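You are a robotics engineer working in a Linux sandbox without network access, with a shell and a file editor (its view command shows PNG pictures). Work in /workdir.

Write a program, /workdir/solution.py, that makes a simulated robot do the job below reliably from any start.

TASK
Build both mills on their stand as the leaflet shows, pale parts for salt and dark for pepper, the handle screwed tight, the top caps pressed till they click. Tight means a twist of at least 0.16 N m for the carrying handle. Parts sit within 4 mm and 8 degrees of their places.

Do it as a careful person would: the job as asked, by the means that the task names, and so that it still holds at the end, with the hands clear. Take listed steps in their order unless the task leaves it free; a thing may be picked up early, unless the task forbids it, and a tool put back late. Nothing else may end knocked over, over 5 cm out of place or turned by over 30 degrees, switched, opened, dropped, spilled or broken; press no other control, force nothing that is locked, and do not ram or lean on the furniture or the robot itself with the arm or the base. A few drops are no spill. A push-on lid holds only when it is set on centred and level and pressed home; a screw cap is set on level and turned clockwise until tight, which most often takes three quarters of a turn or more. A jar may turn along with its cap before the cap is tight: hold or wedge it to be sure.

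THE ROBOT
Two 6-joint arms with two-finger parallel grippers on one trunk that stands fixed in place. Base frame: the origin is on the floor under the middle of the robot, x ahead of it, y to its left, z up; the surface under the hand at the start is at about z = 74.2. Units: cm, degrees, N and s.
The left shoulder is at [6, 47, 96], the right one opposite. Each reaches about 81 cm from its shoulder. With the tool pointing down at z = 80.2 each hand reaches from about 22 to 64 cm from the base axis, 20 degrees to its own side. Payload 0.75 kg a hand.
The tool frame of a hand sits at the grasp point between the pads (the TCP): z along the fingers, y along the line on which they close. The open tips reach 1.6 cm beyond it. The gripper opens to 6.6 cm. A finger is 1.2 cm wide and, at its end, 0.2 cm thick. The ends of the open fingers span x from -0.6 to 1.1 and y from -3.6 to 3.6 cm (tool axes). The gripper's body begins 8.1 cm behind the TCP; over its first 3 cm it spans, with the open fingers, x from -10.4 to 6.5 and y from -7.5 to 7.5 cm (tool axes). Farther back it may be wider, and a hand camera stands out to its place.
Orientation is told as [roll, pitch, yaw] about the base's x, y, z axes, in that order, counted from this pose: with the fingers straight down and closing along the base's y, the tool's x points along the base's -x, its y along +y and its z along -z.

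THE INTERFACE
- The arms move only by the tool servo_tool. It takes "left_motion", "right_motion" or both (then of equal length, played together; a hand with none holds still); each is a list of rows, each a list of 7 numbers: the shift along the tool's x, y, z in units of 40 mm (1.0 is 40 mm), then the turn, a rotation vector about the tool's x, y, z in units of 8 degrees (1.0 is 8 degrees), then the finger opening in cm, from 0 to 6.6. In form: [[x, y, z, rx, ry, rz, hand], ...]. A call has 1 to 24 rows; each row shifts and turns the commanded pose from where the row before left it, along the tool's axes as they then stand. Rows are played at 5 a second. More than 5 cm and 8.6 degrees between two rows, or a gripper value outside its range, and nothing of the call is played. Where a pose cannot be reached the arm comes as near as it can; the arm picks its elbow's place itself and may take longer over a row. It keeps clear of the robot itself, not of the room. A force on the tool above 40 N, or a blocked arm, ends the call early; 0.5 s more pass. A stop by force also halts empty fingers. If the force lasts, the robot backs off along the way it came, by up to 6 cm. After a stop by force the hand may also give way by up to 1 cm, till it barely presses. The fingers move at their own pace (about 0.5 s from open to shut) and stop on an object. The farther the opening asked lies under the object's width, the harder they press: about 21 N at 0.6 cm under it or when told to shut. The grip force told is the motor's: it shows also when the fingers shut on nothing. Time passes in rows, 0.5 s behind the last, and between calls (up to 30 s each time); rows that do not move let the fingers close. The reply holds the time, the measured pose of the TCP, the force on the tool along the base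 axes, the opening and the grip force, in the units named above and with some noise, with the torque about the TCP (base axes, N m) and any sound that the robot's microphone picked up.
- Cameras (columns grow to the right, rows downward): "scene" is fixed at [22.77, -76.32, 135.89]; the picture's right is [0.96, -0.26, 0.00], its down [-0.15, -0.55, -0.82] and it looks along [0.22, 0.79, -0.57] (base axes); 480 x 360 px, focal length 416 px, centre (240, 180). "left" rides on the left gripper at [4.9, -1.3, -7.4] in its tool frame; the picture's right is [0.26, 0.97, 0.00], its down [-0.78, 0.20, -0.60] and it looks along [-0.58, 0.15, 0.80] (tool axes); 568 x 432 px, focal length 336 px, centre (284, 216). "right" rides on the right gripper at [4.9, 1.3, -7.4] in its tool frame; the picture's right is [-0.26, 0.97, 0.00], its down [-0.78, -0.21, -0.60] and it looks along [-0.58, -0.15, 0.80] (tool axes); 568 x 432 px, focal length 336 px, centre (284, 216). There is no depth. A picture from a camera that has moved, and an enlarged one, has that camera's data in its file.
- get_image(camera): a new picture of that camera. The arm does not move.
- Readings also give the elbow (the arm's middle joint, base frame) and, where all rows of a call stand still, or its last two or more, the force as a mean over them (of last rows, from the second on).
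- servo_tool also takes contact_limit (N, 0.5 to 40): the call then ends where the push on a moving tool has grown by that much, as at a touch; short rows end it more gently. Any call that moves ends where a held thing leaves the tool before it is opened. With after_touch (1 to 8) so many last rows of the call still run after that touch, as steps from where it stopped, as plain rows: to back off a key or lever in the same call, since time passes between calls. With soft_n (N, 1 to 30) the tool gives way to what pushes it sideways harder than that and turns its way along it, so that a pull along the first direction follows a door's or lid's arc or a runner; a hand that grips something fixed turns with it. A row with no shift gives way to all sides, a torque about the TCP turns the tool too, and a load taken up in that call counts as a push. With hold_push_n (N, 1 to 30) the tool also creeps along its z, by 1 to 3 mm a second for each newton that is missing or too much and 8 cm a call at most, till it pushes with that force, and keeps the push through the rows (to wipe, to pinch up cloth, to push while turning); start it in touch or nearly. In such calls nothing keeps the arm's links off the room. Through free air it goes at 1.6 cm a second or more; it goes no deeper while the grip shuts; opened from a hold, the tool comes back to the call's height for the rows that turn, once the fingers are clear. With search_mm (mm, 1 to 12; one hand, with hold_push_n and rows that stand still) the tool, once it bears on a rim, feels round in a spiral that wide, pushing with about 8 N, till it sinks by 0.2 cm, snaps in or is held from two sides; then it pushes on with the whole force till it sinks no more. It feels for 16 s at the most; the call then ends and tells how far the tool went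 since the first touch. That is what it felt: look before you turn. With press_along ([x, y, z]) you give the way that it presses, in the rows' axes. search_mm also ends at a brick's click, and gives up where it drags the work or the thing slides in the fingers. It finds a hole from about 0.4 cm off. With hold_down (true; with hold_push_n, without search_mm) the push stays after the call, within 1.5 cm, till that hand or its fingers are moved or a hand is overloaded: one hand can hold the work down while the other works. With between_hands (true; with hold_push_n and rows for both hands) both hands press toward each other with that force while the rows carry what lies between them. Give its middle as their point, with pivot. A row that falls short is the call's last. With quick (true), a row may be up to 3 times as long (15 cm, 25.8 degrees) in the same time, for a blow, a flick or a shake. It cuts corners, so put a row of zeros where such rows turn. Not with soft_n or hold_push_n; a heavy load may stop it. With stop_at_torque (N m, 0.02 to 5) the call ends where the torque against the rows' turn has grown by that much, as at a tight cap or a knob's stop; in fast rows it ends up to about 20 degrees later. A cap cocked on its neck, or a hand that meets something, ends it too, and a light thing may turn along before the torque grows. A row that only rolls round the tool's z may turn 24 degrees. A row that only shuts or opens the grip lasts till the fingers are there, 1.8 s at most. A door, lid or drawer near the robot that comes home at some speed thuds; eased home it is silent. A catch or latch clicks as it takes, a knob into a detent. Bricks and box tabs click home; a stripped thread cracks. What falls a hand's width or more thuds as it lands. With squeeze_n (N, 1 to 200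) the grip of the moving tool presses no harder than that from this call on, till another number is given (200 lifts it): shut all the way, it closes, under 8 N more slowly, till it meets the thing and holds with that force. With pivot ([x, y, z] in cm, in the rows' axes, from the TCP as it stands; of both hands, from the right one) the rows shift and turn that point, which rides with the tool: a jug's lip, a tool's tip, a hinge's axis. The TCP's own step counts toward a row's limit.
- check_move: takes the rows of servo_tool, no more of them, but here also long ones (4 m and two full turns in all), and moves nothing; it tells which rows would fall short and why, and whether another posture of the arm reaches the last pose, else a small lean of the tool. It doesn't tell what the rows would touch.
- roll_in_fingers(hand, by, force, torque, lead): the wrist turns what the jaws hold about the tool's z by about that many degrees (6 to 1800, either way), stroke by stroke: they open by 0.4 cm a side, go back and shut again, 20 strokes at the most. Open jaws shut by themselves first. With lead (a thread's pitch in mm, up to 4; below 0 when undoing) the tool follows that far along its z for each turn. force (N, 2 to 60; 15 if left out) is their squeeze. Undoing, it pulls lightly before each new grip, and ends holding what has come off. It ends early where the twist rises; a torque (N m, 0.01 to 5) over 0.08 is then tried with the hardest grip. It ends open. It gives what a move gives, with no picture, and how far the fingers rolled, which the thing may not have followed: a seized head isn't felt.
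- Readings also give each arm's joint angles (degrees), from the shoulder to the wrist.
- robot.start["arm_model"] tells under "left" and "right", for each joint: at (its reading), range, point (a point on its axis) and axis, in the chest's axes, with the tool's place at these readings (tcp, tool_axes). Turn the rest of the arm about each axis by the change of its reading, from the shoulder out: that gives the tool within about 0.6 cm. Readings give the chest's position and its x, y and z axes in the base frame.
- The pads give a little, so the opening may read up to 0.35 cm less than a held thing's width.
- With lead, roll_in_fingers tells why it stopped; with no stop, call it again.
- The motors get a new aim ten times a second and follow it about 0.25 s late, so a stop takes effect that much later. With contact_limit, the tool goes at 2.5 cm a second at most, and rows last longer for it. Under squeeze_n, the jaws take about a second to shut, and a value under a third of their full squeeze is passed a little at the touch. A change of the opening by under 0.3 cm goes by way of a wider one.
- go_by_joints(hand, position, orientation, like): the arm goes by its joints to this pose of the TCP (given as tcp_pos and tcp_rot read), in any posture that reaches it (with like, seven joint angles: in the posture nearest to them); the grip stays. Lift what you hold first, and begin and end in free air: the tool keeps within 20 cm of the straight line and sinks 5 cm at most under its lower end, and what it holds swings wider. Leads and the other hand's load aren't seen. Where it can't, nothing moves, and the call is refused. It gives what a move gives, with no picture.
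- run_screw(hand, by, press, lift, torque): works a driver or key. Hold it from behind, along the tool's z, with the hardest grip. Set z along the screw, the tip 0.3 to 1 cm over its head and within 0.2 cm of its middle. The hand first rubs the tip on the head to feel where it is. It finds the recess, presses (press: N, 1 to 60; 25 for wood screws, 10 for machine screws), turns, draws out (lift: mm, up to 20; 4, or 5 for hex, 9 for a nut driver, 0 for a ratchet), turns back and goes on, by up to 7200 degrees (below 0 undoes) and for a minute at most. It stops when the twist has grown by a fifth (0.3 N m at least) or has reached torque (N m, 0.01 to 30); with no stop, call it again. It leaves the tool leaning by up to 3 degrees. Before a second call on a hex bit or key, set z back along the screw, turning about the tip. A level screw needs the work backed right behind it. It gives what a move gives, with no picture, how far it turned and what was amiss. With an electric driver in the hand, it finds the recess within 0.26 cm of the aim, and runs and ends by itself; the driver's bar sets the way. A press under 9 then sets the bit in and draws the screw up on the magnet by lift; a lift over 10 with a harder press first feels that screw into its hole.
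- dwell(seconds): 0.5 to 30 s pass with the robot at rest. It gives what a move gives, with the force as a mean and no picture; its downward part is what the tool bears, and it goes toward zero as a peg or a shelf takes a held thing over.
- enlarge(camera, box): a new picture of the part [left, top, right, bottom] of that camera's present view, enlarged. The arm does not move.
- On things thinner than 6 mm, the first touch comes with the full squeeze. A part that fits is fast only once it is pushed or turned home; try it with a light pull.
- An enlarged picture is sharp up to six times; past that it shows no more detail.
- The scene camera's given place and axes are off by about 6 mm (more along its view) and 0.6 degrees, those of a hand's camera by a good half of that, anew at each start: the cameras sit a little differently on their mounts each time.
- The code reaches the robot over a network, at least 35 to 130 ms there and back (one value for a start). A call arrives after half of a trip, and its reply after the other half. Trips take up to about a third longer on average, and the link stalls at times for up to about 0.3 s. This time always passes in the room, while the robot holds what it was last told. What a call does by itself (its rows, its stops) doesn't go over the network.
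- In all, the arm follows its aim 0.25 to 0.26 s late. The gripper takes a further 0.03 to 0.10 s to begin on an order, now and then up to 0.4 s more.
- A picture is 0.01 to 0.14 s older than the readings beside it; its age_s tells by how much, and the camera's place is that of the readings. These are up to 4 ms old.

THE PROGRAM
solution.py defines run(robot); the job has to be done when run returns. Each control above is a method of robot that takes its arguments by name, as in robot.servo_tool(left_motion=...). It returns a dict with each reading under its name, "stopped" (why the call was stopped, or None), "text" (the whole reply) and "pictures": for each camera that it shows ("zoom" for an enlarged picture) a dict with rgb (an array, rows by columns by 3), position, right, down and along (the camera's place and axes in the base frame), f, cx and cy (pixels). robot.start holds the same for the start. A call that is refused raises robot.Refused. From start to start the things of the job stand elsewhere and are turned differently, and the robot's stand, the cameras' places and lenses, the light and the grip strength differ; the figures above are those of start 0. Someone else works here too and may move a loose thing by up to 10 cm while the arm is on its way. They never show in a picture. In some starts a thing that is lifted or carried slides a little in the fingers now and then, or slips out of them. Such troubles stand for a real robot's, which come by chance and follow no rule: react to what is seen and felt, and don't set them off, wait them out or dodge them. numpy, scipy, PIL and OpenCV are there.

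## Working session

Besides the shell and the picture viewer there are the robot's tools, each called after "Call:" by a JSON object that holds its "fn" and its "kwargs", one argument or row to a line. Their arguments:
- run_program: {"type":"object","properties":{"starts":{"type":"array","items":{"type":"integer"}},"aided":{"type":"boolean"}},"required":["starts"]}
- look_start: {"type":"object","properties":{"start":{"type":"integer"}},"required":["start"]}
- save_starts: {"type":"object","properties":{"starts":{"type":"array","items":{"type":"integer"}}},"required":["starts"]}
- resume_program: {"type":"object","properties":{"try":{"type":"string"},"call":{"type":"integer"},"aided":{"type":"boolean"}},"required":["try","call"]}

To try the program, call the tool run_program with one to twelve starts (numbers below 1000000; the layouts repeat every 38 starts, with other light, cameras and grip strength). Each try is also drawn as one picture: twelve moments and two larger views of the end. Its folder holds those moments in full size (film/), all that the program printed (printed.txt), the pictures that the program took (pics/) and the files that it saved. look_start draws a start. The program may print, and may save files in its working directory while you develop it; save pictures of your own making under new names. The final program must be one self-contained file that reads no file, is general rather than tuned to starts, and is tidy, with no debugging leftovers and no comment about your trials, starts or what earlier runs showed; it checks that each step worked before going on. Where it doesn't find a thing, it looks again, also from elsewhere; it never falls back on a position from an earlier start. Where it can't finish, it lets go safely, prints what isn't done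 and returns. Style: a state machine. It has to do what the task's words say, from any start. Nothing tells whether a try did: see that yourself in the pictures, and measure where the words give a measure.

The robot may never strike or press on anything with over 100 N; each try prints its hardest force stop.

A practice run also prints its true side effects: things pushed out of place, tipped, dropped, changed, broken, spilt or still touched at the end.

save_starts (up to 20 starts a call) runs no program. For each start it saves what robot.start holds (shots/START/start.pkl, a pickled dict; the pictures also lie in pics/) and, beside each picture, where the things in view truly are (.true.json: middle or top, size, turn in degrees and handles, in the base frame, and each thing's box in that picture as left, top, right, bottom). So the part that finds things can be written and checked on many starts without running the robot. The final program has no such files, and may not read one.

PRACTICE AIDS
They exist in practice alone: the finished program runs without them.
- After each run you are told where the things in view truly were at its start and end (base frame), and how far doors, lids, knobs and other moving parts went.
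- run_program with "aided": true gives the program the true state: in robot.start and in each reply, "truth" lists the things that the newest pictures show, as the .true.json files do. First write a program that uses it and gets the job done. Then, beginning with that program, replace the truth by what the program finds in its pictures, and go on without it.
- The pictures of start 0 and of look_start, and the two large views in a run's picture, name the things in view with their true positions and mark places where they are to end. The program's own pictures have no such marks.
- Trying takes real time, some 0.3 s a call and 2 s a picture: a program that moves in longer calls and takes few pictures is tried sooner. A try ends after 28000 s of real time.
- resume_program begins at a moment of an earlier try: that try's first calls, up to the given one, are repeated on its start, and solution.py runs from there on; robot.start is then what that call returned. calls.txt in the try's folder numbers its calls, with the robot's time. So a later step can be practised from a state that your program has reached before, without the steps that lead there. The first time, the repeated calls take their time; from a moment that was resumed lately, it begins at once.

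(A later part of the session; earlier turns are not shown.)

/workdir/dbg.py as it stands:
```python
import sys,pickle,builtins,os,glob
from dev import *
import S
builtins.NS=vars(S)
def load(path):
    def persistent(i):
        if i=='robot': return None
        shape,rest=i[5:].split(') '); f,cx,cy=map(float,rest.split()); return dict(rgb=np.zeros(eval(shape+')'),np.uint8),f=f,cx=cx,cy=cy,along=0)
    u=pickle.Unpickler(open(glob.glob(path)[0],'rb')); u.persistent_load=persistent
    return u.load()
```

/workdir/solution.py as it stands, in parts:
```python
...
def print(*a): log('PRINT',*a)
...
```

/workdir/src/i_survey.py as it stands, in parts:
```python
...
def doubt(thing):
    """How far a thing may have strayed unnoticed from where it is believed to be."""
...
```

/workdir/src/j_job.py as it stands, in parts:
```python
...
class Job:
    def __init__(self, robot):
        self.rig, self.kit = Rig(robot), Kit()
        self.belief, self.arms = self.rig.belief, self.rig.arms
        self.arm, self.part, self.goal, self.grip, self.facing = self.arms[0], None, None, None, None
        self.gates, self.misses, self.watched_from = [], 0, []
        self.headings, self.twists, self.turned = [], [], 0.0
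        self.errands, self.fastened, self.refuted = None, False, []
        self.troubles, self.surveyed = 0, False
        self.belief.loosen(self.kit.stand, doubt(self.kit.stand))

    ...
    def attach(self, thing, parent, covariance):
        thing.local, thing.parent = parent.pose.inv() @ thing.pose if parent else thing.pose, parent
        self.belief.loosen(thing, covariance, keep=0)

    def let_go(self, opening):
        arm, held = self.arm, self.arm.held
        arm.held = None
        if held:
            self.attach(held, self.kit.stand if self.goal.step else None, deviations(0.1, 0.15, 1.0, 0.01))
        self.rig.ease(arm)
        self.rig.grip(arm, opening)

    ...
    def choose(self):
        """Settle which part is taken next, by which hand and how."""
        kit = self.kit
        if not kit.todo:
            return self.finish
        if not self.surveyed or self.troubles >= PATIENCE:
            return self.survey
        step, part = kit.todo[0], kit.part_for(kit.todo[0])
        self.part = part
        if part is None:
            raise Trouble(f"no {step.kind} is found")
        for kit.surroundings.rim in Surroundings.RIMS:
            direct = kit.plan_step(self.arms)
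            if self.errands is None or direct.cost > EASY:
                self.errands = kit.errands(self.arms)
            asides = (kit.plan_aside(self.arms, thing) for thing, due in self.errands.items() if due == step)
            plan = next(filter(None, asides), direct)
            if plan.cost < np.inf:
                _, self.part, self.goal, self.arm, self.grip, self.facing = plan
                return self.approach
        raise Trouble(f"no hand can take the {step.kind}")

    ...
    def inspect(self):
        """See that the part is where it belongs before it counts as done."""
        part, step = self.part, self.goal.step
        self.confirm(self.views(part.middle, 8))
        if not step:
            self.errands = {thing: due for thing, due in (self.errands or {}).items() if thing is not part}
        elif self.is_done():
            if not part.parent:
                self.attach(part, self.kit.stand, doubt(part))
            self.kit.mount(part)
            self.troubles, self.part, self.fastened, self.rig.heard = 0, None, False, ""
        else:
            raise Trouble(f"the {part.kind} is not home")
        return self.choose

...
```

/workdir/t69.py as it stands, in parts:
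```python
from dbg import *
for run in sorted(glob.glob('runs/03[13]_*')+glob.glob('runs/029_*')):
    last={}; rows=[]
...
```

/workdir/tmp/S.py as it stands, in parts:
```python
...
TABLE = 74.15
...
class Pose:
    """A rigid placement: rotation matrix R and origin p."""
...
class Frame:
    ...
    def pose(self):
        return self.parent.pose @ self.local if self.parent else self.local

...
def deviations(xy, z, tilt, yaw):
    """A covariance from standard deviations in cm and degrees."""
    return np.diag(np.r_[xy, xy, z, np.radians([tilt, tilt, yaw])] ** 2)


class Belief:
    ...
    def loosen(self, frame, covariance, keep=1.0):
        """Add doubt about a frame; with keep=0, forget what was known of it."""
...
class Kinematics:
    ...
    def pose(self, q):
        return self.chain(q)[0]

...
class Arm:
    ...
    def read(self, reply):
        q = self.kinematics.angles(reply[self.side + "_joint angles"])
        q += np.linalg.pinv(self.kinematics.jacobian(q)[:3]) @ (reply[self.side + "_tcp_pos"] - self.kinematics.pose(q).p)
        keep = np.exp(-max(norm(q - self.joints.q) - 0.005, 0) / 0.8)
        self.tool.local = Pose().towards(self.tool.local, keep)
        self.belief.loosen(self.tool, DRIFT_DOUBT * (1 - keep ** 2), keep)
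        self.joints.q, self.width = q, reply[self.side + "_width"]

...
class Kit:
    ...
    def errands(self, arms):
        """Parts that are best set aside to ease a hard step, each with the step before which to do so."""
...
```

```bash
cd /workdir; grep -n "plan\|PRINT\|FOUND" runs/034_start41/out.txt | sed -n '7,40p' | cut -c1-260; cat src/f_plan.py
```

```text
425:   plan right barrel [ 59.58 -23.46  74.17] lean 35 heading 4 ASIDE [31.08 -4.87 74.15] [('barrel', ('spring', 'salt'))]
448:   plan right spring [37.8  -9.96 74.18] lean 25 heading 69 ASIDE [38.08 -8.87 74.15] [('spring', ('spring', 'salt'))]
469:   plan right spring [38.05 -8.73 73.99] lean 25 heading 70 ASIDE [38.08 -8.89 74.15] [('spring', ('spring', 'salt'))]
491:   plan right spring [37.89 -8.84 73.87] lean 25 heading 70 ASIDE [38.08 -8.89 74.15] [('spring', ('spring', 'salt'))]
512:   plan right spring [37.97 -8.92 73.74] lean 25 heading 70 ASIDE [38.08 -8.89 74.15] [('spring', ('spring', 'salt'))]
533:   plan right spring [37.96 -9.1  73.78] lean 25 heading 70 ASIDE [38.08 -8.89 74.15] [('spring', ('spring', 'salt'))]
554:   plan right spring [37.86 -9.   73.8 ] lean 25 heading 70 ASIDE [38.08 -8.89 74.15] [('spring', ('spring', 'salt'))]
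575:   plan right spring [38.   -9.05 73.77] lean 20 heading 70 ASIDE [38.08 -8.89 74.15] [('spring', ('spring', 'salt'))]
596:   plan right spring [37.96 -9.   73.91] lean 25 heading 70 ASIDE [38.08 -8.88 74.15] [('spring', ('spring', 'salt'))]
621:   plan right spring [37.94 -8.9  73.95] lean 25 heading 70 ASIDE [38.08 -8.88 74.15] [('spring', ('spring', 'salt'))]
630:PRINT Trouble in 'grasp': the fingers shut to 0.0 cm on the spring
671:   FOUND 680 stand(49.0,-5.9,0.1) 0.79/0.0 rack(59.5,-6.1,0.0) 0.40/0.0 handle(49.8,-5.9,2.5) 0.77/4.4 foot(49.9,1.4,1.7) 0.55/4.8 foot(49.7,-13.2,1.8) 0.59/4.8 spindle(49.6,1.7,2.0) 0.75/5.2 spindle(49.7,-13.1,2.0) 0.80/3.9 head(33.6,-16.0,0.1) 0.88/4.4 h
673:   plan right spring [ 65.06 -11.04  74.23] lean 45 heading 51  [('head', ('spring', 'pepper'))]
716:   plan right head [ 33.6  -16.06  74.27] lean 20 heading 18 ASIDE [ 31.08 -16.88  74.15] [('head', ('spring', 'pepper'))]
739:   plan right spring [ 36.14 -13.29  74.81] lean 60 heading 51  []
773:PRINT Trouble in 'inspect': the spring is not home
796:   FOUND 848 stand(49.0,-5.9,0.1) 0.78/0.0 rack(59.5,-6.1,-0.0) 0.42/0.0 handle(49.8,-5.9,2.5) 0.77/4.4 foot(49.7,1.6,1.7) 0.61/4.8 foot(49.7,-13.2,1.8) 0.60/4.8 spindle(49.6,1.6,2.2) 0.69/5.2 spindle(49.7,-13.2,2.0) 0.79/3.9 spring(49.8,1.4,4.4) 0.59/4.8 
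798:   plan right spring [ 49.76 -13.01  78.61] lean 45 heading 8  []
807:   plan left ring [33.07  9.87 74.19] lean 45 heading -94  []
854:   plan right ring [ 30.17 -24.99  74.21] lean 45 heading 132  []
899:   plan left barrel [60.84  9.49 74.21] lean 40 heading -34  []
945:   plan right barrel [31.38 -4.4  74.16] lean 40 heading 89  []
990:   plan left collar [42.19 14.91 74.19] lean 25 heading -62  []
1035:   plan right collar [ 41.17 -25.4   74.21] lean 15 heading 32  []
1076:   plan left head [51.84 11.45 74.26] lean 30 heading -38  []
1110:   plan right head [ 31.14 -16.9   74.26] lean 10 heading 50  []
1148:   plan left cap [51.15 18.91 74.06] lean 25 heading -2  []
1186:   plan right cap [ 66.84 -28.93  74.15] lean 30 heading -3  []
1224:PRINT Both mills are built, the handle is tight and the caps are home.


# --------------------------------------------------------------------------------------
# Planning grips and ways
# --------------------------------------------------------------------------------------

FINGERTIP, FINGERNAIL, PAD = np.array([[1.0, 0.0, 1.6], [-0.15, 0.0, 1.6], [0.3, 0.0, -0.6]])
TALLEST = 17.3
DECK_FRONT, DECK_TOP = 19.0, 84.0


class Surroundings:
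    """Strange things may stand round the kit: only the room over a slope that rises from its rim counts as free."""

    OUTWARD = np.array([turn_z(degrees)[:2, 0] for degrees in range(-90, 91, 15)])
    RIMS = (4.5, 8.0, 12.0)

    def __init__(self, places=()):
        self.places, self.rim = np.reshape(places, (-1, 2)), self.RIMS[0]

    def distance(self, points):
        height = points[:, 2] - TABLE
        if not len(self.places):
            return height - TALLEST
        beyond = (points[:, :2] @ self.OUTWARD.T - (self.places @ self.OUTWARD.T).max(0)).max(1) - self.rim
        return np.max([0.6 * height - 0.8 * beyond, height - 13, self.places[:, 0].min() - 3 - points[:, 0]], axis=0)


def gaps(spheres, things):
    """How far each sphere stays from the things, the table and the robot's own deck."""
    flat = spheres.reshape(-1, 4)
    distance = np.minimum(flat[:, 2] - TABLE, norm(np.maximum(flat[:, ::2] - [DECK_FRONT, DECK_TOP], 0), axis=1))
    near = distance - flat[:, 3] < TALLEST + 7
    distance[near] = np.min([distance[near]] + [thing.distance(flat[near, :3]) for thing in things], axis=0)
    return (distance - flat[:, 3]).reshape(spheres.shape[:-1])


def bearing(vector):
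    return np.degrees(np.arctan2(vector[1], vector[0]))


def lifted(pose, height):
    return pose.moved(UP * height)


def backed(pose, distance):
    return pose.moved(-distance * pose.axis)


def hold(lean, contact, height, depth):
    """The tool in a part's frame: its point `contact` is `height` above the part's base and `depth` beyond its axis."""
    R = leaning(0, lean)
    return Pose(np.array([depth, 0, height]) - R @ contact, R)


def awkwardness(postures, arm):
    """What speaks against working finely in these postures."""
    read = np.degrees(np.array(postures) - arm.joints.local.angles)
    return (np.maximum(20 - read[:, 4].min(), 0) / 8) ** 2 + (np.maximum(45 - read[:, 2].min(), 0) / 12) ** 2 \
        + (np.maximum(read[:, 1].max() - 60, 0) / 7) ** 2 + (np.abs(read[:, 3]).max() / 130) ** 2


def rate(arm, poses, things, touched, width):
    """The cost of taking the tool through poses, where the fingers may come close to `touched`; inf if it cannot."""
    postures = []
    for pose in poses:
        postures.append(arm.posture_for(pose))
        if postures[-1] is None:
            return np.inf
    spheres = np.array([arm.spheres(q, width) for q in postures])
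    body = gaps(spheres[:, FINGERS:], things).min()
    if body < 0.35:
        return np.inf
    fingers = gaps(spheres[:, :FINGERS], [thing for thing in things if thing not in touched]).min()
    if fingers < 0.1:
        return np.inf
    return awkwardness(postures, arm) + 1.5 * max(2.2 - body, 0) ** 2 + 2 * max(0.8 - fingers, 0) ** 2


def best_turn(arm, base, poses_at, things, touched, width):
    """The cheapest way to stand round a thing's axis: its cost, and the thing's frame turned that way."""
    ahead = bearing(base.R.T @ (0.3 * unit(base.p - arm.kinematics.shoulder) - UP))
    best = (np.inf, base)
    for change in sorted(range(-100, 101, 10), key=abs):
        frame, cost = base @ Pose(R=turn_z(ahead + change)), (change / 70) ** 2
        if cost < best[0]:
            best = min(best, (cost + rate(arm, poses_at(frame), things, touched, width), frame), key=lambda pair: pair[0])
    return best


def sweep(arm, point, grip, things, width):
    """The widest range of headings through which the tool can turn a thing that stands at a point."""
    headings = bearing(point - arm.kinematics.shoulder) + np.arange(-55, 56, 5)
    free = np.array([h for h in headings if rate(arm, [Pose(point + UP * z, turn_z(h)) @ grip for z in (0, 4)], things, [], width) < 2.5])
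    widest = max(np.split(free, np.flatnonzero(np.diff(free) > 6) + 1), key=len)
    return (widest[0], widest[-1]) if len(widest) else (0.0, 0.0)


def postures_for(arm, poses):
    postures = [arm.posture_for(pose, 1.0) for pose in poses]
    if any(q is None for q in postures):
        raise Trouble(f"a move is out of the {arm.side} arm's reach")
    return postures


def line(arm, goal, pace=0.8):
    """Postures along the straight way to a pose."""
    start = arm.tool.pose
    count = int(max(norm(goal.p - start.p), np.degrees(norm(goal.minus(start)[3:])) / 3) / pace) + 1
    return postures_for(arm, [start.towards(goal, (k + 1) / count) for k in range(count)])


def raised(arm, q, height):
    """The posture with the tool lifted to a height, drawn in and leaned as far as that takes; None if there is none."""
    pose = arm.kinematics.pose(q)
    inward = unit((arm.kinematics.shoulder - pose.p) * [1, 1, 0])
    for pull, dip in sorted(product(range(0, 16, 2), (0, 10, 20, 30)), key=lambda pair: pair[0] + 0.3 * pair[1]):
        step = np.r_[UP * (height - pose.p[2]) + pull * inward, np.radians(dip) * np.cross(inward, UP)]
        higher = arm.posture_for(pose.moved(step), 5.0) if step[2] > 0.5 else None
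        if higher is not None:
            return higher
    return None


def route(arm, goal, things, other, pace=2.6):
    """Postures to the goal on the lowest way up, across and down that keeps clear; None if there is none."""
    up, down, best = [arm.posture], [goal], (-0.9, None)
    width = max(arm.width, arm.opening)
    for height in np.arange(min(arm.kinematics.pose(q).p[2] for q in up + down), TABLE + 48, 3.0):
        for ladder in (up, down):
            ladder += [q for q in [raised(arm, ladder[0], height)] if q is not None]
        legs = [leg for leg in (up, [up[-1], down[-1]], down[::-1]) if len(leg) > 1]
        fine = up[:1] + [q for leg in legs for q in eased(arm, leg, 1.5)]
        spheres = np.array([np.vstack([arm.spheres(q, width), arm.load(q)]) for q in fine])
        clear = np.minimum(gaps(spheres, things).min(1), [arm_gap(s, other) - 2 for s in spheres])
        gone = np.r_[0, np.cumsum(norm(np.diff(spheres[:, 0, :3], axis=0), axis=1))]
        wanted = np.minimum(np.minimum(clear[0] + 0.15 * gone, clear[-1] + 0.15 * (gone[-1] - gone)) - 0.3, 2.0)
        spare = (clear - wanted).min()
        if spare > best[0] and clear.min() > min(clear[0], clear[-1], 0.9) - 0.3:
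            best = (spare, [q for leg in legs for q in eased(arm, leg, pace) + leg[-1:]][:-1])
        if spare >= 0:
            break
    return best[1]


def viewing(arm, focus, heading, slope, distance):
    """The tool's pose that has the hand's camera look down at a point, clear of the fingers."""
    R = leaning(heading - 9 * arm.sign * np.cos(np.radians(slope)), 64 - slope)
    sight = turn_z(heading) @ [np.cos(np.radians(slope)), 0, -np.sin(np.radians(slope))]
    return Pose(focus - distance * sight - R @ arm.camera.local.p, R)
```

```bash
cd /workdir; sed -n '619,632p;738,806p' runs/034_start41/out.txt | grep -v "      play.* [1-9][0-9] err" | cut -c1-210
```

```text
   see 629 x1 0.65 rl spring:0.69(68)/0.00(0) moved [-0.19 -0.11 -0.06] tilt 1.0 true [38.2, -8.9, 75.1] tilt 0 err [-0.26 -0.02 -0.15]
629 choose ('spring', 'salt') t=1028 real=1520 cpu=247
   plan right spring [37.94 -8.9  73.95] lean 25 heading 70 ASIDE [38.08 -8.88 74.15] [('spring', ('spring', 'salt'))]
629 approach ('spring', 'salt') t=1028 real=1535 cpu=262
      play 630 r 1 err [ 0.04 -0.14 -0.03] [-0.33 -0.03  0.16  0.89  0.1  -1.28] F [6.1, 8.2, -8.2] M [0.12, -0.22, -0.11] w 3.57 0.1
   see 631 x1 0.71 r spring:0.74(56) moved [-0.   -0.01  0.  ] tilt 1.2 true [38.2, -8.9, 75.1] tilt 0 err [-0.27 -0.03 -0.15]
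      play 632 r 6 err [-0.1   0.05  0.45] [ 0.02 -0.61  0.01 -0.09  0.67  0.42] F [-6.3, -7.3, 4.9] M [-0.16, 0.23, 0.15] w 3.57 0.1
   see 633 x1 0.68 r spring:0.69(73) moved [ 0.01  0.03 -0.  ] tilt 1.3 true [38.2, -8.9, 75.1] tilt 0 err [-0.26 -0.01 -0.15]
633 grasp ('spring', 'salt') t=1048 real=1556 cpu=263
      play 635 r 4 err [-0.09 -0.02 -0.06] [-0.04 -0.06  0.46  1.5  -0.51 -1.22] F [-5.8, -6.9, 5.9] M [-0.11, 0.3, 0.17] w 3.57 0.0
   settle 635 +0 [-0.09 -0.01 -0.06] -> [-0.09 -0.01 -0.06] [ 0.43  0.09 -0.21] True
PRINT Trouble in 'grasp': the fingers shut to 0.0 cm on the spring
636 recover ('spring', 'salt') t=1052 real=1560 cpu=263
      play 640 r 6 err [-0.15  0.03 -0.28] [ 0.13  0.33  0.03  0.22 -0.08 -0.19] F [7.3, 8.3, -7.8] M [0.16, -0.23, -0.13] w 3.6 0.1
772 choose ('spring', 'pepper') t=1291 real=1890 cpu=323
   plan right spring [ 36.14 -13.29  74.81] lean 60 heading 51  []
772 approach ('spring', 'pepper') t=1291 real=1891 cpu=324
   see 774 x1 0.72 r spring:0.75(55) moved [ 0.    0.01 -0.01] tilt 90.3 true [37.2, -13.7, 74.8] tilt 90 err [-0.39 -0.32 -0.  ]
      play 775 r 6 err [-0.14  0.01 -0.09] [ 0.06  0.2  -0.1  -0.    0.32  0.09] F [0.6, -1.9, 4.5] M [-0.07, 0.25, 0.19] w 3.58 0.0
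   see 776 x1 0.67 r spring:0.68(46) moved [-0.    0.03 -0.02] tilt 90.2 true [37.2, -13.7, 74.8] tilt 90 err [-0.41 -0.31 -0.02]
776 grasp ('spring', 'pepper') t=1299 real=1901 cpu=325
      play 778 r 3 err [-0.03  0.05  0.03] [ 0.03 -0.07  0.13  0.25 -0.12 -0.26] F [-5.2, -4.8, 3.8] M [-0.05, 0.26, 0.19] w 3.58 0.0
   settle 778 +0 [-0.03  0.05  0.04] -> [-0.03  0.05  0.04] [ 0.2  -0.07  0.01] True
      play 780 r 6 err [-0.22 -0.12 -0.54] [ 0.12  0.51  0.29 -0.12 -0.36 -0.03] F [0.7, 0.0, -7.9] M [0.07, -0.23, -0.19] w 1.22 33.0
780 carry ('spring', 'pepper') t=1305 real=1907 cpu=325
782 align ('spring', 'pepper') t=1312 real=1916 cpu=325
      play 783 r 3 err [-0.08 -0.05 -0.29] [-0.01  0.1   0.49 -0.64 -0.29  0.18] F [-5.4, -8.6, 2.1] M [0.15, 0.21, 0.22] w 1.22 32.9
   see 787 x1 0.65 rls spring:0.73(8)/0.65(92)/0.77(40) spindle:0.77(32)/0.75(39)/0.70(74) moved [-0.04 -0.03 -0.03] tilt 0.8 true [50.0, -12.8, 92.0] tilt 179 err [-0.36 -0.4   0.07]
      play 789 r 2 err [ 0.    0.   -0.07] [ 0.04  0.16 -0.22  0.4   0.2  -0.88] F [-0.6, 0.3, 3.8] M [-0.12, -0.05, -0.28] w 1.22 33.3
   settle 788 +1 [-0.03 -0.02  0.79] -> [-0.01 -0.01 -0.  ] [-0.61  0.77  0.75] True
789 thread ('spring', 'pepper') t=1320 real=1934 cpu=326
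      play 790 r 5 err [-0.13 -0.16 -0.27] [-0.06 -0.04  0.55 -0.21 -0.26  0.43] F [-1.3, -3.9, 3.5] M [0.14, 0.25, 0.22] w 1.22 33.1
   see 793 x1 0.70 rls spring:0.94(8)/0.72(90)/0.81(41) moved [ 0.02  0.   -0.02] tilt 0.1 true [50.0, -13.0, 89.3] tilt 179 err [-0.43 -0.32  0.07]
793 lower ('spring', 'pepper') t=1322 real=1940 cpu=327
      play 794 r 8 err [-0.15  0.01 -0.19] [ 0.14  0.1   0.19 -0.03  0.    0.04] F [-1.7, -4.7, 2.6] M [0.17, 0.24, 0.15] w 1.22 32.9
      play 795 r 7 err [-0.07  0.02  0.07] [ 0.07 -0.18  0.03  0.38 -0.06 -0.08] F [-5.4, -7.5, 4.8] M [0.12, 0.24, 0.16] w 1.22 33.6
      play 796 r 8 err [ 0.09  0.06 -0.15] [-0.08  0.3  -0.17 -0.46 -0.1   0.19] F [-5.8, -6.9, 5.2] M [0.16, 0.31, 0.15] w 1.22 32.8
      play 797 r 3 err [0.26 0.18 0.75] [-0.14 -0.7  -0.04 -0.56 -0.01 -0.29] F [-6.5, -7.1, 10.8] M [0.08, 0.22, 0.09] w 1.22 33.2
797 centre ('spring', 'pepper') t=1331 real=1949 cpu=327
      play 799 r 2 err [0.12 0.07 0.06] [-0.1   0.05 -0.11 -0.45 -0.08  0.31] F [6.5, 6.0, -5.3] M [0.11, 0.19, 0.24] w 1.22 33.0
      play 800 r 2 err [ 0.07 -0.02  0.04] [-0.06  0.01 -0.02 -0.18  0.08  0.06] F [6.2, 8.6, -6.7] M [-0.03, -0.16, -0.06] w 1.22 32.9
   settle 798 +2 [0.24 0.24 0.  ] -> [ 0.07 -0.02  0.03] [-0.06 -0.25 -0.56] True
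800 release ('spring', 'pepper') t=1334 real=1953 cpu=327
      play 803 r 6 err [ 0.07 -0.26 -0.55] [-0.28  0.6   0.02 -0.1  -0.2  -0.08] F [5.2, 7.2, -8.9] M [0.08, 0.22, 0.29] w 3.61 0.1
803 inspect ('spring', 'pepper') t=1338 real=1956 cpu=327
   see 806 x3 0.50 rls spring:0.44(62)/0.44(60)/0.63(56) moved [ 0.08  0.25 -0.18] tilt 1.0 true [50.2, -12.6, 79.4] tilt 180 err [-0.41 -0.46  0.57]
PRINT Trouble in 'inspect': the spring is not home
806 recover ('spring', 'pepper') t=1338 real=1961 cpu=329
807 survey ('spring', 'pepper') t=1342 real=1963 cpu=329
      play 814 l 7 err [ 0.01  0.31 -0.36] [ 0.24  0.35  0.21  0.24  0.4  -0.38] F [-5.4, 7.0, -1.7] M [0.27, 0.11, -0.03] w 6.57 0.0
      play 816 l 7 err [ 0.03 -0.31 -0.01] [-0.1   0.14 -0.08 -0.69 -0.27  0.23] F [1.5, -1.0, -7.4] M [-0.01, -0.25, 0.04] w 6.57 0.1
      play 818 l 9 err [-0.1   0.11 -0.12] [ 0.18  0.04  0.18 -0.18  0.17  0.  ] F [-14.4, 2.6, -4.2] M [-0.08, -0.24, 0.03] w 6.57 0.1
      play 820 l 8 err [0.03 0.1  0.1 ] [ 0.   -0.12 -0.    0.28  0.05  0.45] F [-6.4, 4.9, -1.5] M [0.1, 0.25, -0.06] w 6.57 0.1
      play 826 l 7 err [-0.1   0.08  0.15] [-0.05 -0.16 -0.01  0.03  0.34  0.2 ] F [-11.4, 11.6, -6.5] M [-0.16, -0.23, -0.03] w 6.57 0.0
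      play 831 r 6 err [-0.3  -0.13 -0.04] [ 0.18 -0.37  0.37  0.01  0.31  0.39] F [-5.2, -6.0, -1.1] M [-0.27, 0.18, 0.03] w 6.59 0.0
      play 833 r 7 err [ 0.28  0.29 -0.21] [-0.2   0.48  0.01  0.94 -0.87 -0.68] F [1.7, 0.0, -7.6] M [0.11, -0.28, -0.03] w 6.59 0.0
      play 835 r 8 err [-0.23 -0.2   0.09] [-0.3  -0.18  0.11  0.2   0.61  0.06] F [-12.2, -1.8, -4.3] M [0.05, -0.27, -0.03] w 6.59 0.1
      play 837 r 8 err [ 0.09 -0.16 -0.22] [ 0.06  0.21  0.07 -0.66 -0.04 -0.31] F [-9.9, -7.0, -2.2] M [-0.07, 0.31, 0.07] w 6.59 0.1
      play 844 r 7 err [-0.06  0.07  0.04] [-0.01 -0.14  0.12  0.29 -0.19 -0.05] F [-11.0, -9.8, -3.7] M [0.21, -0.26, 0.04] w 6.59 0.1
      play 848 r 9 err [ 0.04 -0.08  0.26] [-0.29 -0.34 -0.22  0.07  0.12 -0.43] F [7.8, 4.4, 2.6] M [0.27, -0.19, 0.05] w 6.59 0.0
   FOUND 848 stand(49.0,-5.9,0.1) 0.78/0.0 rack(59.5,-6.1,-0.0) 0.42/0.0 handle(49.8,-5.9,2.5) 0.77/4.4 foot(49.7,1.6,1.7) 0.61/4.8 foot(49.7,-13.2,1.8) 0.60/4.8 spindle(49.6,1.6,2.2) 0.69/5.2 spindle(49.7,-13.
848 choose ('spring', 'pepper') t=1399 real=2053 cpu=361
   plan right spring [ 49.76 -13.01  78.61] lean 45 heading 8  []
848 approach ('spring', 'pepper') t=1399 real=2054 cpu=362
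   see 850 x1 0.69 r spring:0.72(50) moved [ 0.01  0.01 -0.01] tilt 2.7 true [50.2, -12.6, 79.4] tilt 180 err [-0.38 -0.41  0.2 ]
      play 851 r 5 err [-0.01  0.32  0.16] [ 0.21  0.03 -0.5   0.82  0.05 -1.13] F [-6.8, -6.6, 3.7] M [-0.18, -0.04, -0.24] w 3.58 0.1
   see 852 x1 0.68 r spring:0.69(69) moved [ 0.09 -0.   -0.03] tilt 2.6 true [50.2, -12.6, 79.4] tilt 180 err [-0.3  -0.41  0.17]
852 inspect ('spring', 'pepper') t=1435 real=2073 cpu=363
   see 855 x1 0.65 rls spring:0.68(70)/0.00(0)/0.73(39) moved [-0.08 -0.01  0.02] tilt 1.7 true [50.2, -12.6, 79.4] tilt 180 err [-0.39 -0.42  0.19]
855 choose ('ring', 'salt') t=1435 real=2076 cpu=364
```

```bash
cd /workdir; python3 - <<'EOF'
def sub(f,a,b):
    s=open(f).read(); assert s.count(a)==1,(f,a,s.count(a)); open(f,'w').write(s.replace(a,b))
j='src/j_job.py'
sub(j,'''        self.errands, self.fastened, self.refuted = None, False, []
''','''        self.errands, self.set_aside, self.refuted, self.fastened = None, [], [], False
''')
sub(j,'''for thing, due in self.errands.items() if due == step)
''','''for thing, due in self.errands.items()
                      if due == step and thing not in self.set_aside)
''')
sub(j,'''        if not step:
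            self.errands = {thing: due for thing, due in (self.errands or {}).items() if thing is not part}
''','''        if not step:
            self.set_aside.append(part)
''')
sub(j,'''        if held:
            self.attach(held, self.kit.stand if self.goal.step else None, deviations(0.1, 0.15, 1.0, 0.01))
''','''        if held and self.goal.step:
            self.attach(held, self.kit.stand, deviations(0.1, 0.15, 1.0, 0.01))
        elif held:
            held.local, held.parent = Pose(np.r_[held.pose.p[:2], TABLE]), None
            self.belief.loosen(held, doubt(held), keep=0)
''')
EOF
grep -n "errands\|set_aside" src/j_job.py; python3 t69.py 2>/dev/null | tail -0; sed -i "s#glob.glob('runs/03\[13\]_\*')+glob.glob('runs/029_\*')#glob.glob('runs/'+sys.argv[1]+'_*')#" t69.py; python3 t69.py 034; grep -c centre runs/034_*/out.txt; grep -h -A6 " centre (" runs/034_*/out.txt | grep settle | awk '{print $3,$NF}' | sort | uniq -c
```

```text
21:        self.errands, self.set_aside, self.refuted, self.fastened = None, [], [], False
244:        self.errands, self.surveyed = None, True
260:            if self.errands is None or direct.cost > EASY:
261:                self.errands = kit.errands(self.arms)
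262:            asides = (kit.plan_aside(self.arms, thing) for thing, due in self.errands.items()
263:                      if due == step and thing not in self.set_aside)
289:        self.troubles, self.errands = self.troubles + 1, None
487:            self.set_aside.append(part)
034_start27 Hhan(0.03,0.80) Sfoo(-7.37,0.86) Pfoo(7.43,0.84) | Hhan(0.03,0.80) Sfoo(-7.38,0.76) Pfoo(7.33,0.74) Shea(-7.27,0.85) Phea(7.43,0.74) Sspr(-7.48,0.66) Pspr(7.33,0.74)
034_start35 Hhan(0.00,0.80) Sfoo(-7.20,0.70) Pfoo(7.40,0.70) | Hhan(0.00,0.80) Sfoo(-7.30,0.80) Pfoo(7.50,0.80) Shea(-7.30,0.70) Phea(7.50,0.70) Sspr(-7.20,0.90) Pspr(7.50,0.70)
034_start41 Hhan(0.00,0.80) Sfoo(-7.30,0.80) Pfoo(7.40,0.80) | Hhan(0.00,0.80) Sfoo(-7.40,0.70) Pfoo(7.30,0.80) Shea(-7.40,0.70) Phea(7.30,0.70) Sspr(-7.30,0.80) Pspr(7.10,0.90)
034_start44 Hhan(-0.03,0.80) Sfoo(-7.33,0.74) Pfoo(7.38,0.76) | Hhan(-0.03,0.80) Sfoo(-7.23,0.75) Pfoo(7.27,0.85) Shea(-7.33,0.74) Phea(7.38,0.76) Sspr(-7.33,0.74) Pspr(7.27,0.85)
034_start46 Hhan(0.03,0.80) Sfoo(-7.27,0.85) Pfoo(7.33,0.84) | Hhan(0.04,0.70) Sfoo(-7.27,0.78) Pfoo(7.55,0.81) Shea(-7.37,0.79) Phea(7.45,0.71) Sspr(-7.36,0.89) Pspr(7.56,0.91)
034_start52 Hhan(0.01,0.80) Sfoo(-7.38,0.93) Pfoo(7.31,0.67) | 
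034_start56 Hhan(-0.10,0.70) Sfoo(-7.40,0.70) Pfoo(7.40,0.60) | Hhan(-0.10,0.70) Sfoo(-7.40,0.70) Pfoo(7.40,0.90) Shea(-7.40,0.70) Phea(7.40,0.80) Sspr(-7.30,0.70) Pspr(7.20,0.90)
034_start59 Hhan(-0.04,0.70) Sfoo(-7.45,0.81) Pfoo(7.47,0.69) | Hhan(-0.04,0.70) Sfoo(-7.55,0.71) Pfoo(7.37,0.79) Shea(-7.44,0.61) Phea(7.27,0.78) Sspr(-7.64,0.60) Pspr(7.17,0.68)
runs/034_start27/out.txt:16
runs/034_start35/out.txt:16
runs/034_start41/out.txt:16
runs/034_start44/out.txt:16
runs/034_start46/out.txt:16
runs/034_start52/out.txt:5
runs/034_start56/out.txt:16
runs/034_start59/out.txt:16
     22 +1 True
     35 +2 True
      8 +3 False
     10 +3 True
```

```bash
cd /workdir; python3 build.py; python3 -m pyflakes solution.py 2>&1 | head; awk 'length>130{print FILENAME":"FNR": "length}' solution.py; python3 - <<'EOF'
import ast,re
src=open('solution.py').read(); tree=ast.parse(src)
names=set()
for n in ast.walk(tree):
    if isinstance(n,(ast.FunctionDef,ast.ClassDef)): names.add(n.name)
for n in tree.body:
    if isinstance(n,ast.Assign):
        for t in ast.walk(n):
            if isinstance(t,ast.Name) and isinstance(t.ctx,ast.Store): names.add(t.id)
    if isinstance(n,(ast.Import,ast.ImportFrom)):
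        for a in n.names: names.add(a.asname or a.name)
print([x for x in names if len(re.findall(r'\b%s\b'%x,src))<2])
for f in ast.walk(tree):
    if isinstance(f,ast.FunctionDef):
        st={t.id for t in ast.walk(f) if isinstance(t,ast.Name) and isinstance(t.ctx,ast.Store)}|{a.arg for a in f.args.args}
        ld={t.id for t in ast.walk(f) if isinstance(t,ast.Name) and isinstance(t.ctx,ast.Load)}
        if st-ld-{'_','self'}: print(f.name,st-ld-{'_','self'})
EOF
head -20 solution.py; wc solution.py; cat build.py
```

```text
python3.13: No module named pyflakes
solution.py:817: 136
solution.py:836: 135
solution.py:1067: 138
solution.py:1152: 135
solution.py:1359: 134
solution.py:1400: 132
solution.py:1549: 131
solution.py:1565: 141
solution.py:1692: 139
solution.py:1708: 131
solution.py:1789: 131
['__len__', '__matmul__', 'ray']
edges {'eye'}
hides {'eye'}
thread {'guide'}
from collections import Counter, namedtuple
from copy import copy
from itertools import chain, product

import cv2
import numpy as np
from scipy.spatial.distance import cdist
from scipy.spatial.transform import Rotation

UP = np.array([0.0, 0.0, 1.0])
TABLE = 74.15

norm = np.linalg.norm


class Trouble(Exception):
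    """A step did not go as it should."""


def unit(v):
  2108  12100 103055 solution.py
import glob,sys
def source(extra=(),upto='z'):
    return ''.join(open(f).read() for f in sorted(glob.glob('/workdir/src/*.py')) if f.split('/')[-1][0]<=upto)+''.join('\n\n'+open(f).read() for f in extra)
if __name__=='__main__':
    open('/workdir/solution.py','w').write(source(sys.argv[1:]))
```

```bash
cd /workdir; for n in 817 836 1067 1152 1359 1400 1549 1565 1692 1708 1789; do sed -n "${n}p" solution.py; done; awk 'length>120' solution.py | wc -l
```

```text
            pieces += BODY + [frustum((1.2, -1.2, 1.2, -1.2, 1.2), (-1.2, -1.2, 1.2, -1.2, 1.2)) + self.camera.local.p + [0.3, 0, -0.8]]
            rows.append([*(command.into(step.p) / 4).tolist(), *(np.degrees(rotvec(command.R.T @ step.R)) / 8).tolist(), self.opening])
    free = np.array([h for h in headings if rate(arm, [Pose(point + UP * z, turn_z(h)) @ grip for z in (0, 4)], things, [], width) < 2.5])
        total += weight * (picture.ridge_maps(blur)[direction_bins(outline.across[::every])[:, None], v, u] * seen).mean(0, np.float32)
            return [frame @ grip, lifted(frame @ grip, goal.rise / 2), lifted(frame @ grip, goal.rise + 0.5), backed(frame @ grip, 4)]
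        return [other for other in near if self.without(other).plan(arms, part, [self.seat_goal(self.todo[0])], limit).cost < limit]
            finds += [pinpoint(self.pictures, lost.kind, Pose(goal.point + UP * z), things) for z in np.arange(0, goal.rise, 0.15)]
            return find.score / 2 ** sum(thing.kind == find.thing.kind and norm(thing.middle - find.thing.middle) < 1.5 for thing in refuted)
        return [self.rig.look(self.arm.camera)] + [self.rig.look(camera, focus, size) for camera in others if self.rig.sees(camera, focus)]
            of_things = [support(pictures, [thing], things) for thing in subjects] + [weakest_support(pictures, self.part, things)]
        """Pictures from each hand's round over the table, and of each tile when the arms hid least of it from the scene camera."""
49
```

```bash
cd /workdir; python3 build.py; cp solution.py tmp/before_wrap.py; awk 'length>120{print FILENAME":"FNR":"$0}' src/*.py
```

```text
src/b_shapes.py:158:    "foot": turned([(0, 0, 0), (2.5, 0, 0), (2.6, 0.15, 0), (2.6, 1.8, 1), (2.42, 1.8, 1), (2.3, 1.68, 1), (2.3, 0.4, 0),
src/b_shapes.py:159:                    (1.6, 0.4, 0), (1.6, 1.3, 1), (1.48, 1.3, 0), (1.4, 1.2, 1), (1.4, 0.4, 0), (0, 0.4, 0)], [(2.6, 0, 1.8)]),
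src/b_shapes.py:166:    "collar": turned([(0.4, 0, 0), (2.2, 0, 0), (2.2, 0.6, 0), (2.6, 0.6, 0), (2.6, 1.58, 1), (0.4, 1.6, 1), (0.4, 0, 0)],
src/b_shapes.py:171:    "handle": turned([(0, 0, 0), (1.4, 0, 0), (1.4, 1.5, 1), (1.1, 1.8, 1), (0.45, 1.8, 0), (0.45, 13.5, 0), (1.1, 13.5, 0),
src/b_shapes.py:175:                   + [Block((x - 3.05, -4.25, STAND_TOP), (x + 3.05, -2.45, STAND_TOP + 0.03)) for x in (-SEAT_X, SEAT_X)]
src/c_vision.py:170:    return float(weights @ [outline.support() for outline in outlines] / weights.sum()) if weights.sum() > 0.25 else unseen
src/c_vision.py:340:    scores = shift_scores(picture, uv, across, reach, 2.0, weights) - 0.008 * (steps[:, None] ** 2 + steps ** 2) / blur ** 2
src/e_arm.py:104:        q += np.linalg.pinv(self.kinematics.jacobian(q)[:3]) @ (reply[self.side + "_tcp_pos"] - self.kinematics.pose(q).p)
src/e_arm.py:118:        """The posture that puts the tool at a pose, or None if it is within `margin` degrees of a limit or a straight joint."""
src/e_arm.py:123:        room = np.r_[read - np.degrees(self.kinematics.low), (np.degrees(self.kinematics.high) - read) * [1, 3, 1, 1, 1, 1],
src/e_arm.py:139:        return self.held.spheres(self.kinematics.pose(q) @ self.tool.local @ self.held.local) if self.held else np.zeros((0, 4))
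src/e_arm.py:152:            pieces += BODY + [frustum((1.2, -1.2, 1.2, -1.2, 1.2), (-1.2, -1.2, 1.2, -1.2, 1.2)) + self.camera.local.p + [0.3, 0, -0.8]]
src/e_arm.py:171:            rows.append([*(command.into(step.p) / 4).tolist(), *(np.degrees(rotvec(command.R.T @ step.R)) / 8).tolist(), self.opening])
src/e_arm.py:270:        """Nudge the tool till a point of it lies within these distances of where `goal` puts it, or it bears on something."""
src/e_arm.py:281:            step = np.linalg.lstsq(np.vstack([moves * care[:, None], reluctance]), np.r_[miss * care, np.zeros(6)], rcond=None)[0]
src/e_arm.py:304:            data = self.call("enlarge", camera=name, box=np.r_[middle - half, middle + half].tolist())["pictures"]["zoom"]
src/f_plan.py:87:            best = min(best, (cost + rate(arm, poses_at(frame), things, touched, width), frame), key=lambda pair: pair[0])
src/f_plan.py:94:    free = np.array([h for h in headings if rate(arm, [Pose(point + UP * z, turn_z(h)) @ grip for z in (0, 4)], things, [], width) < 2.5])
src/g_find.py:23:        q = picture.pose.into(outline.points[::every]).astype(np.float32)[:, None] + (shifts @ picture.pose.R).astype(np.float32)
src/g_find.py:24:        u, v = (np.round(q[..., k] / np.maximum(q[..., 2], 1) * picture.f + picture.centre[k]).astype(np.int32) for k in (0, 1))
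src/g_find.py:29:        total += weight * (picture.ridge_maps(blur)[direction_bins(outline.across[::every])[:, None], v, u] * seen).mean(0, np.float32)
src/g_find.py:93:    return all((other.distance(spheres[:, :3]) > np.maximum(spheres[:, 3] - 0.7, spheres[:, 3] / 2)).all() for other in solid)
src/h_kit.py:122:            return [frame @ grip, backed(frame @ grip, 3), backed(frame @ grip, 6.5), lifted(frame @ grip, lift_for(part) + 0.5)]
src/h_kit.py:130:            return [frame @ grip, lifted(frame @ grip, goal.rise / 2), lifted(frame @ grip, goal.rise + 0.5), backed(frame @ grip, 4)]
src/h_kit.py:159:        spots = np.array([(x, middle[1] + y, TABLE) for x in np.arange(near, middle[0] - 6) for y in np.arange(-18, 19)])
src/h_kit.py:171:        return [other for other in near if self.without(other).plan(arms, part, [self.seat_goal(self.todo[0])], limit).cost < limit]
src/h_kit.py:188:                options = [(earlier.plan(arms, thing, earlier.free_spots(thing, 2), 1.0).cost - 0.05 * k + (thing is not part),
src/i_survey.py:71:        finds = (find for pictures in (overhead, self.pictures) for find in search(pictures, "stand", resting, STAND_AREA)[:3])
src/i_survey.py:88:        """Look for the rack under each standing spindle and where it was before, and stand in it what is found there."""
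src/i_survey.py:93:        racked = [thing for thing in kit.loose if thing.kind in RACKED and thing.tilt < 4 and thing.pose.p[2] < TABLE + 1]
src/i_survey.py:109:        finds = [find for find in finds if find.thing.tilt > 45 or self.kit.stand.distance(find.thing.pose.p[None] - UP) < 0]
src/i_survey.py:112:            finds += [pinpoint(self.pictures, lost.kind, Pose(goal.point + UP * z), things) for z in np.arange(0, goal.rise, 0.15)]
src/i_survey.py:116:        """Replace the loose parts by the best finds that have room beside each other; doubtful ones must be borne out."""
src/i_survey.py:125:            finds += search(self.pictures, kind, standing((0.0, RACK_FLOOR) if kind in RACKED else (0.0,)), WORK_AREA, kit.things)
src/i_survey.py:128:            return find.score / 2 ** sum(thing.kind == find.thing.kind and norm(thing.middle - find.thing.middle) < 1.5 for thing in refuted)
src/i_survey.py:136:            if is_within(thing, WORK_AREA) and has_room(thing, kit.loose if kit.is_threaded(thing, kit.todo[0]) else kit.things):
src/i_survey.py:144:            self.belief.loosen(thing, 2 * doubt(thing) + deviations(0, 0.2, 5.0, 0) * kit.is_threaded(thing, kit.todo[0]))
src/j_job.py:73:            self.rig.play(self.arm, line(self.arm, self.upright(start + (base - start) * (k + 1) / count), 0.4), touching)
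src/j_job.py:77:        return Pose(self.goal.point + UP * height, turn_z(heading)) @ (self.part.local.inv() if self.arm.held else self.grip)
src/j_job.py:108:        return [self.rig.look(self.arm.camera)] + [self.rig.look(camera, focus, size) for camera in others if self.rig.sees(camera, focus)]
src/j_job.py:124:            of_things = [support(pictures, [thing], things) for thing in subjects] + [weakest_support(pictures, self.part, things)]
src/j_job.py:178:        busy = np.vstack([worker.spheres(), worker.spheres()[:-LINKS] - np.r_[UP * (self.part.pose.p - self.goal.point), 0]])
src/j_job.py:196:            choices.append((3 * across + 0.6 * min(free, 2.5) - 0.03 * distance - abs(slope - 25) / 40 - abs(change) / 120
src/j_job.py:205:        """Pictures from each hand's round over the table, and of each tile when the arms hid least of it from the scene camera."""
src/j_job.py:219:                pose = viewing(arm, [x, y * arm.sign, TABLE] + 3 * aside, (heading + 12 * aside[0]) * arm.sign, slope, 38)
src/j_job.py:387:            seat = self.kit.seat(self.goal.step) if guide is self.kit.stand else guide.pose.out(UP * (seat[2] - guide.pose.p[2]))
src/j_job.py:454:        """Push the cap down, harder each time, till it clicks; should the click be missed, it must be seen to lie flush."""
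src/j_job.py:480:        return step and self.kit.is_seated(self.part, step) and (step.kind not in FASTENED or self.fastened or self.has_clicked())
src/j_job.py:520:        print("Not done: " + ", ".join(left) if left else "Both mills are built, the handle is tight and the caps are home.")
```

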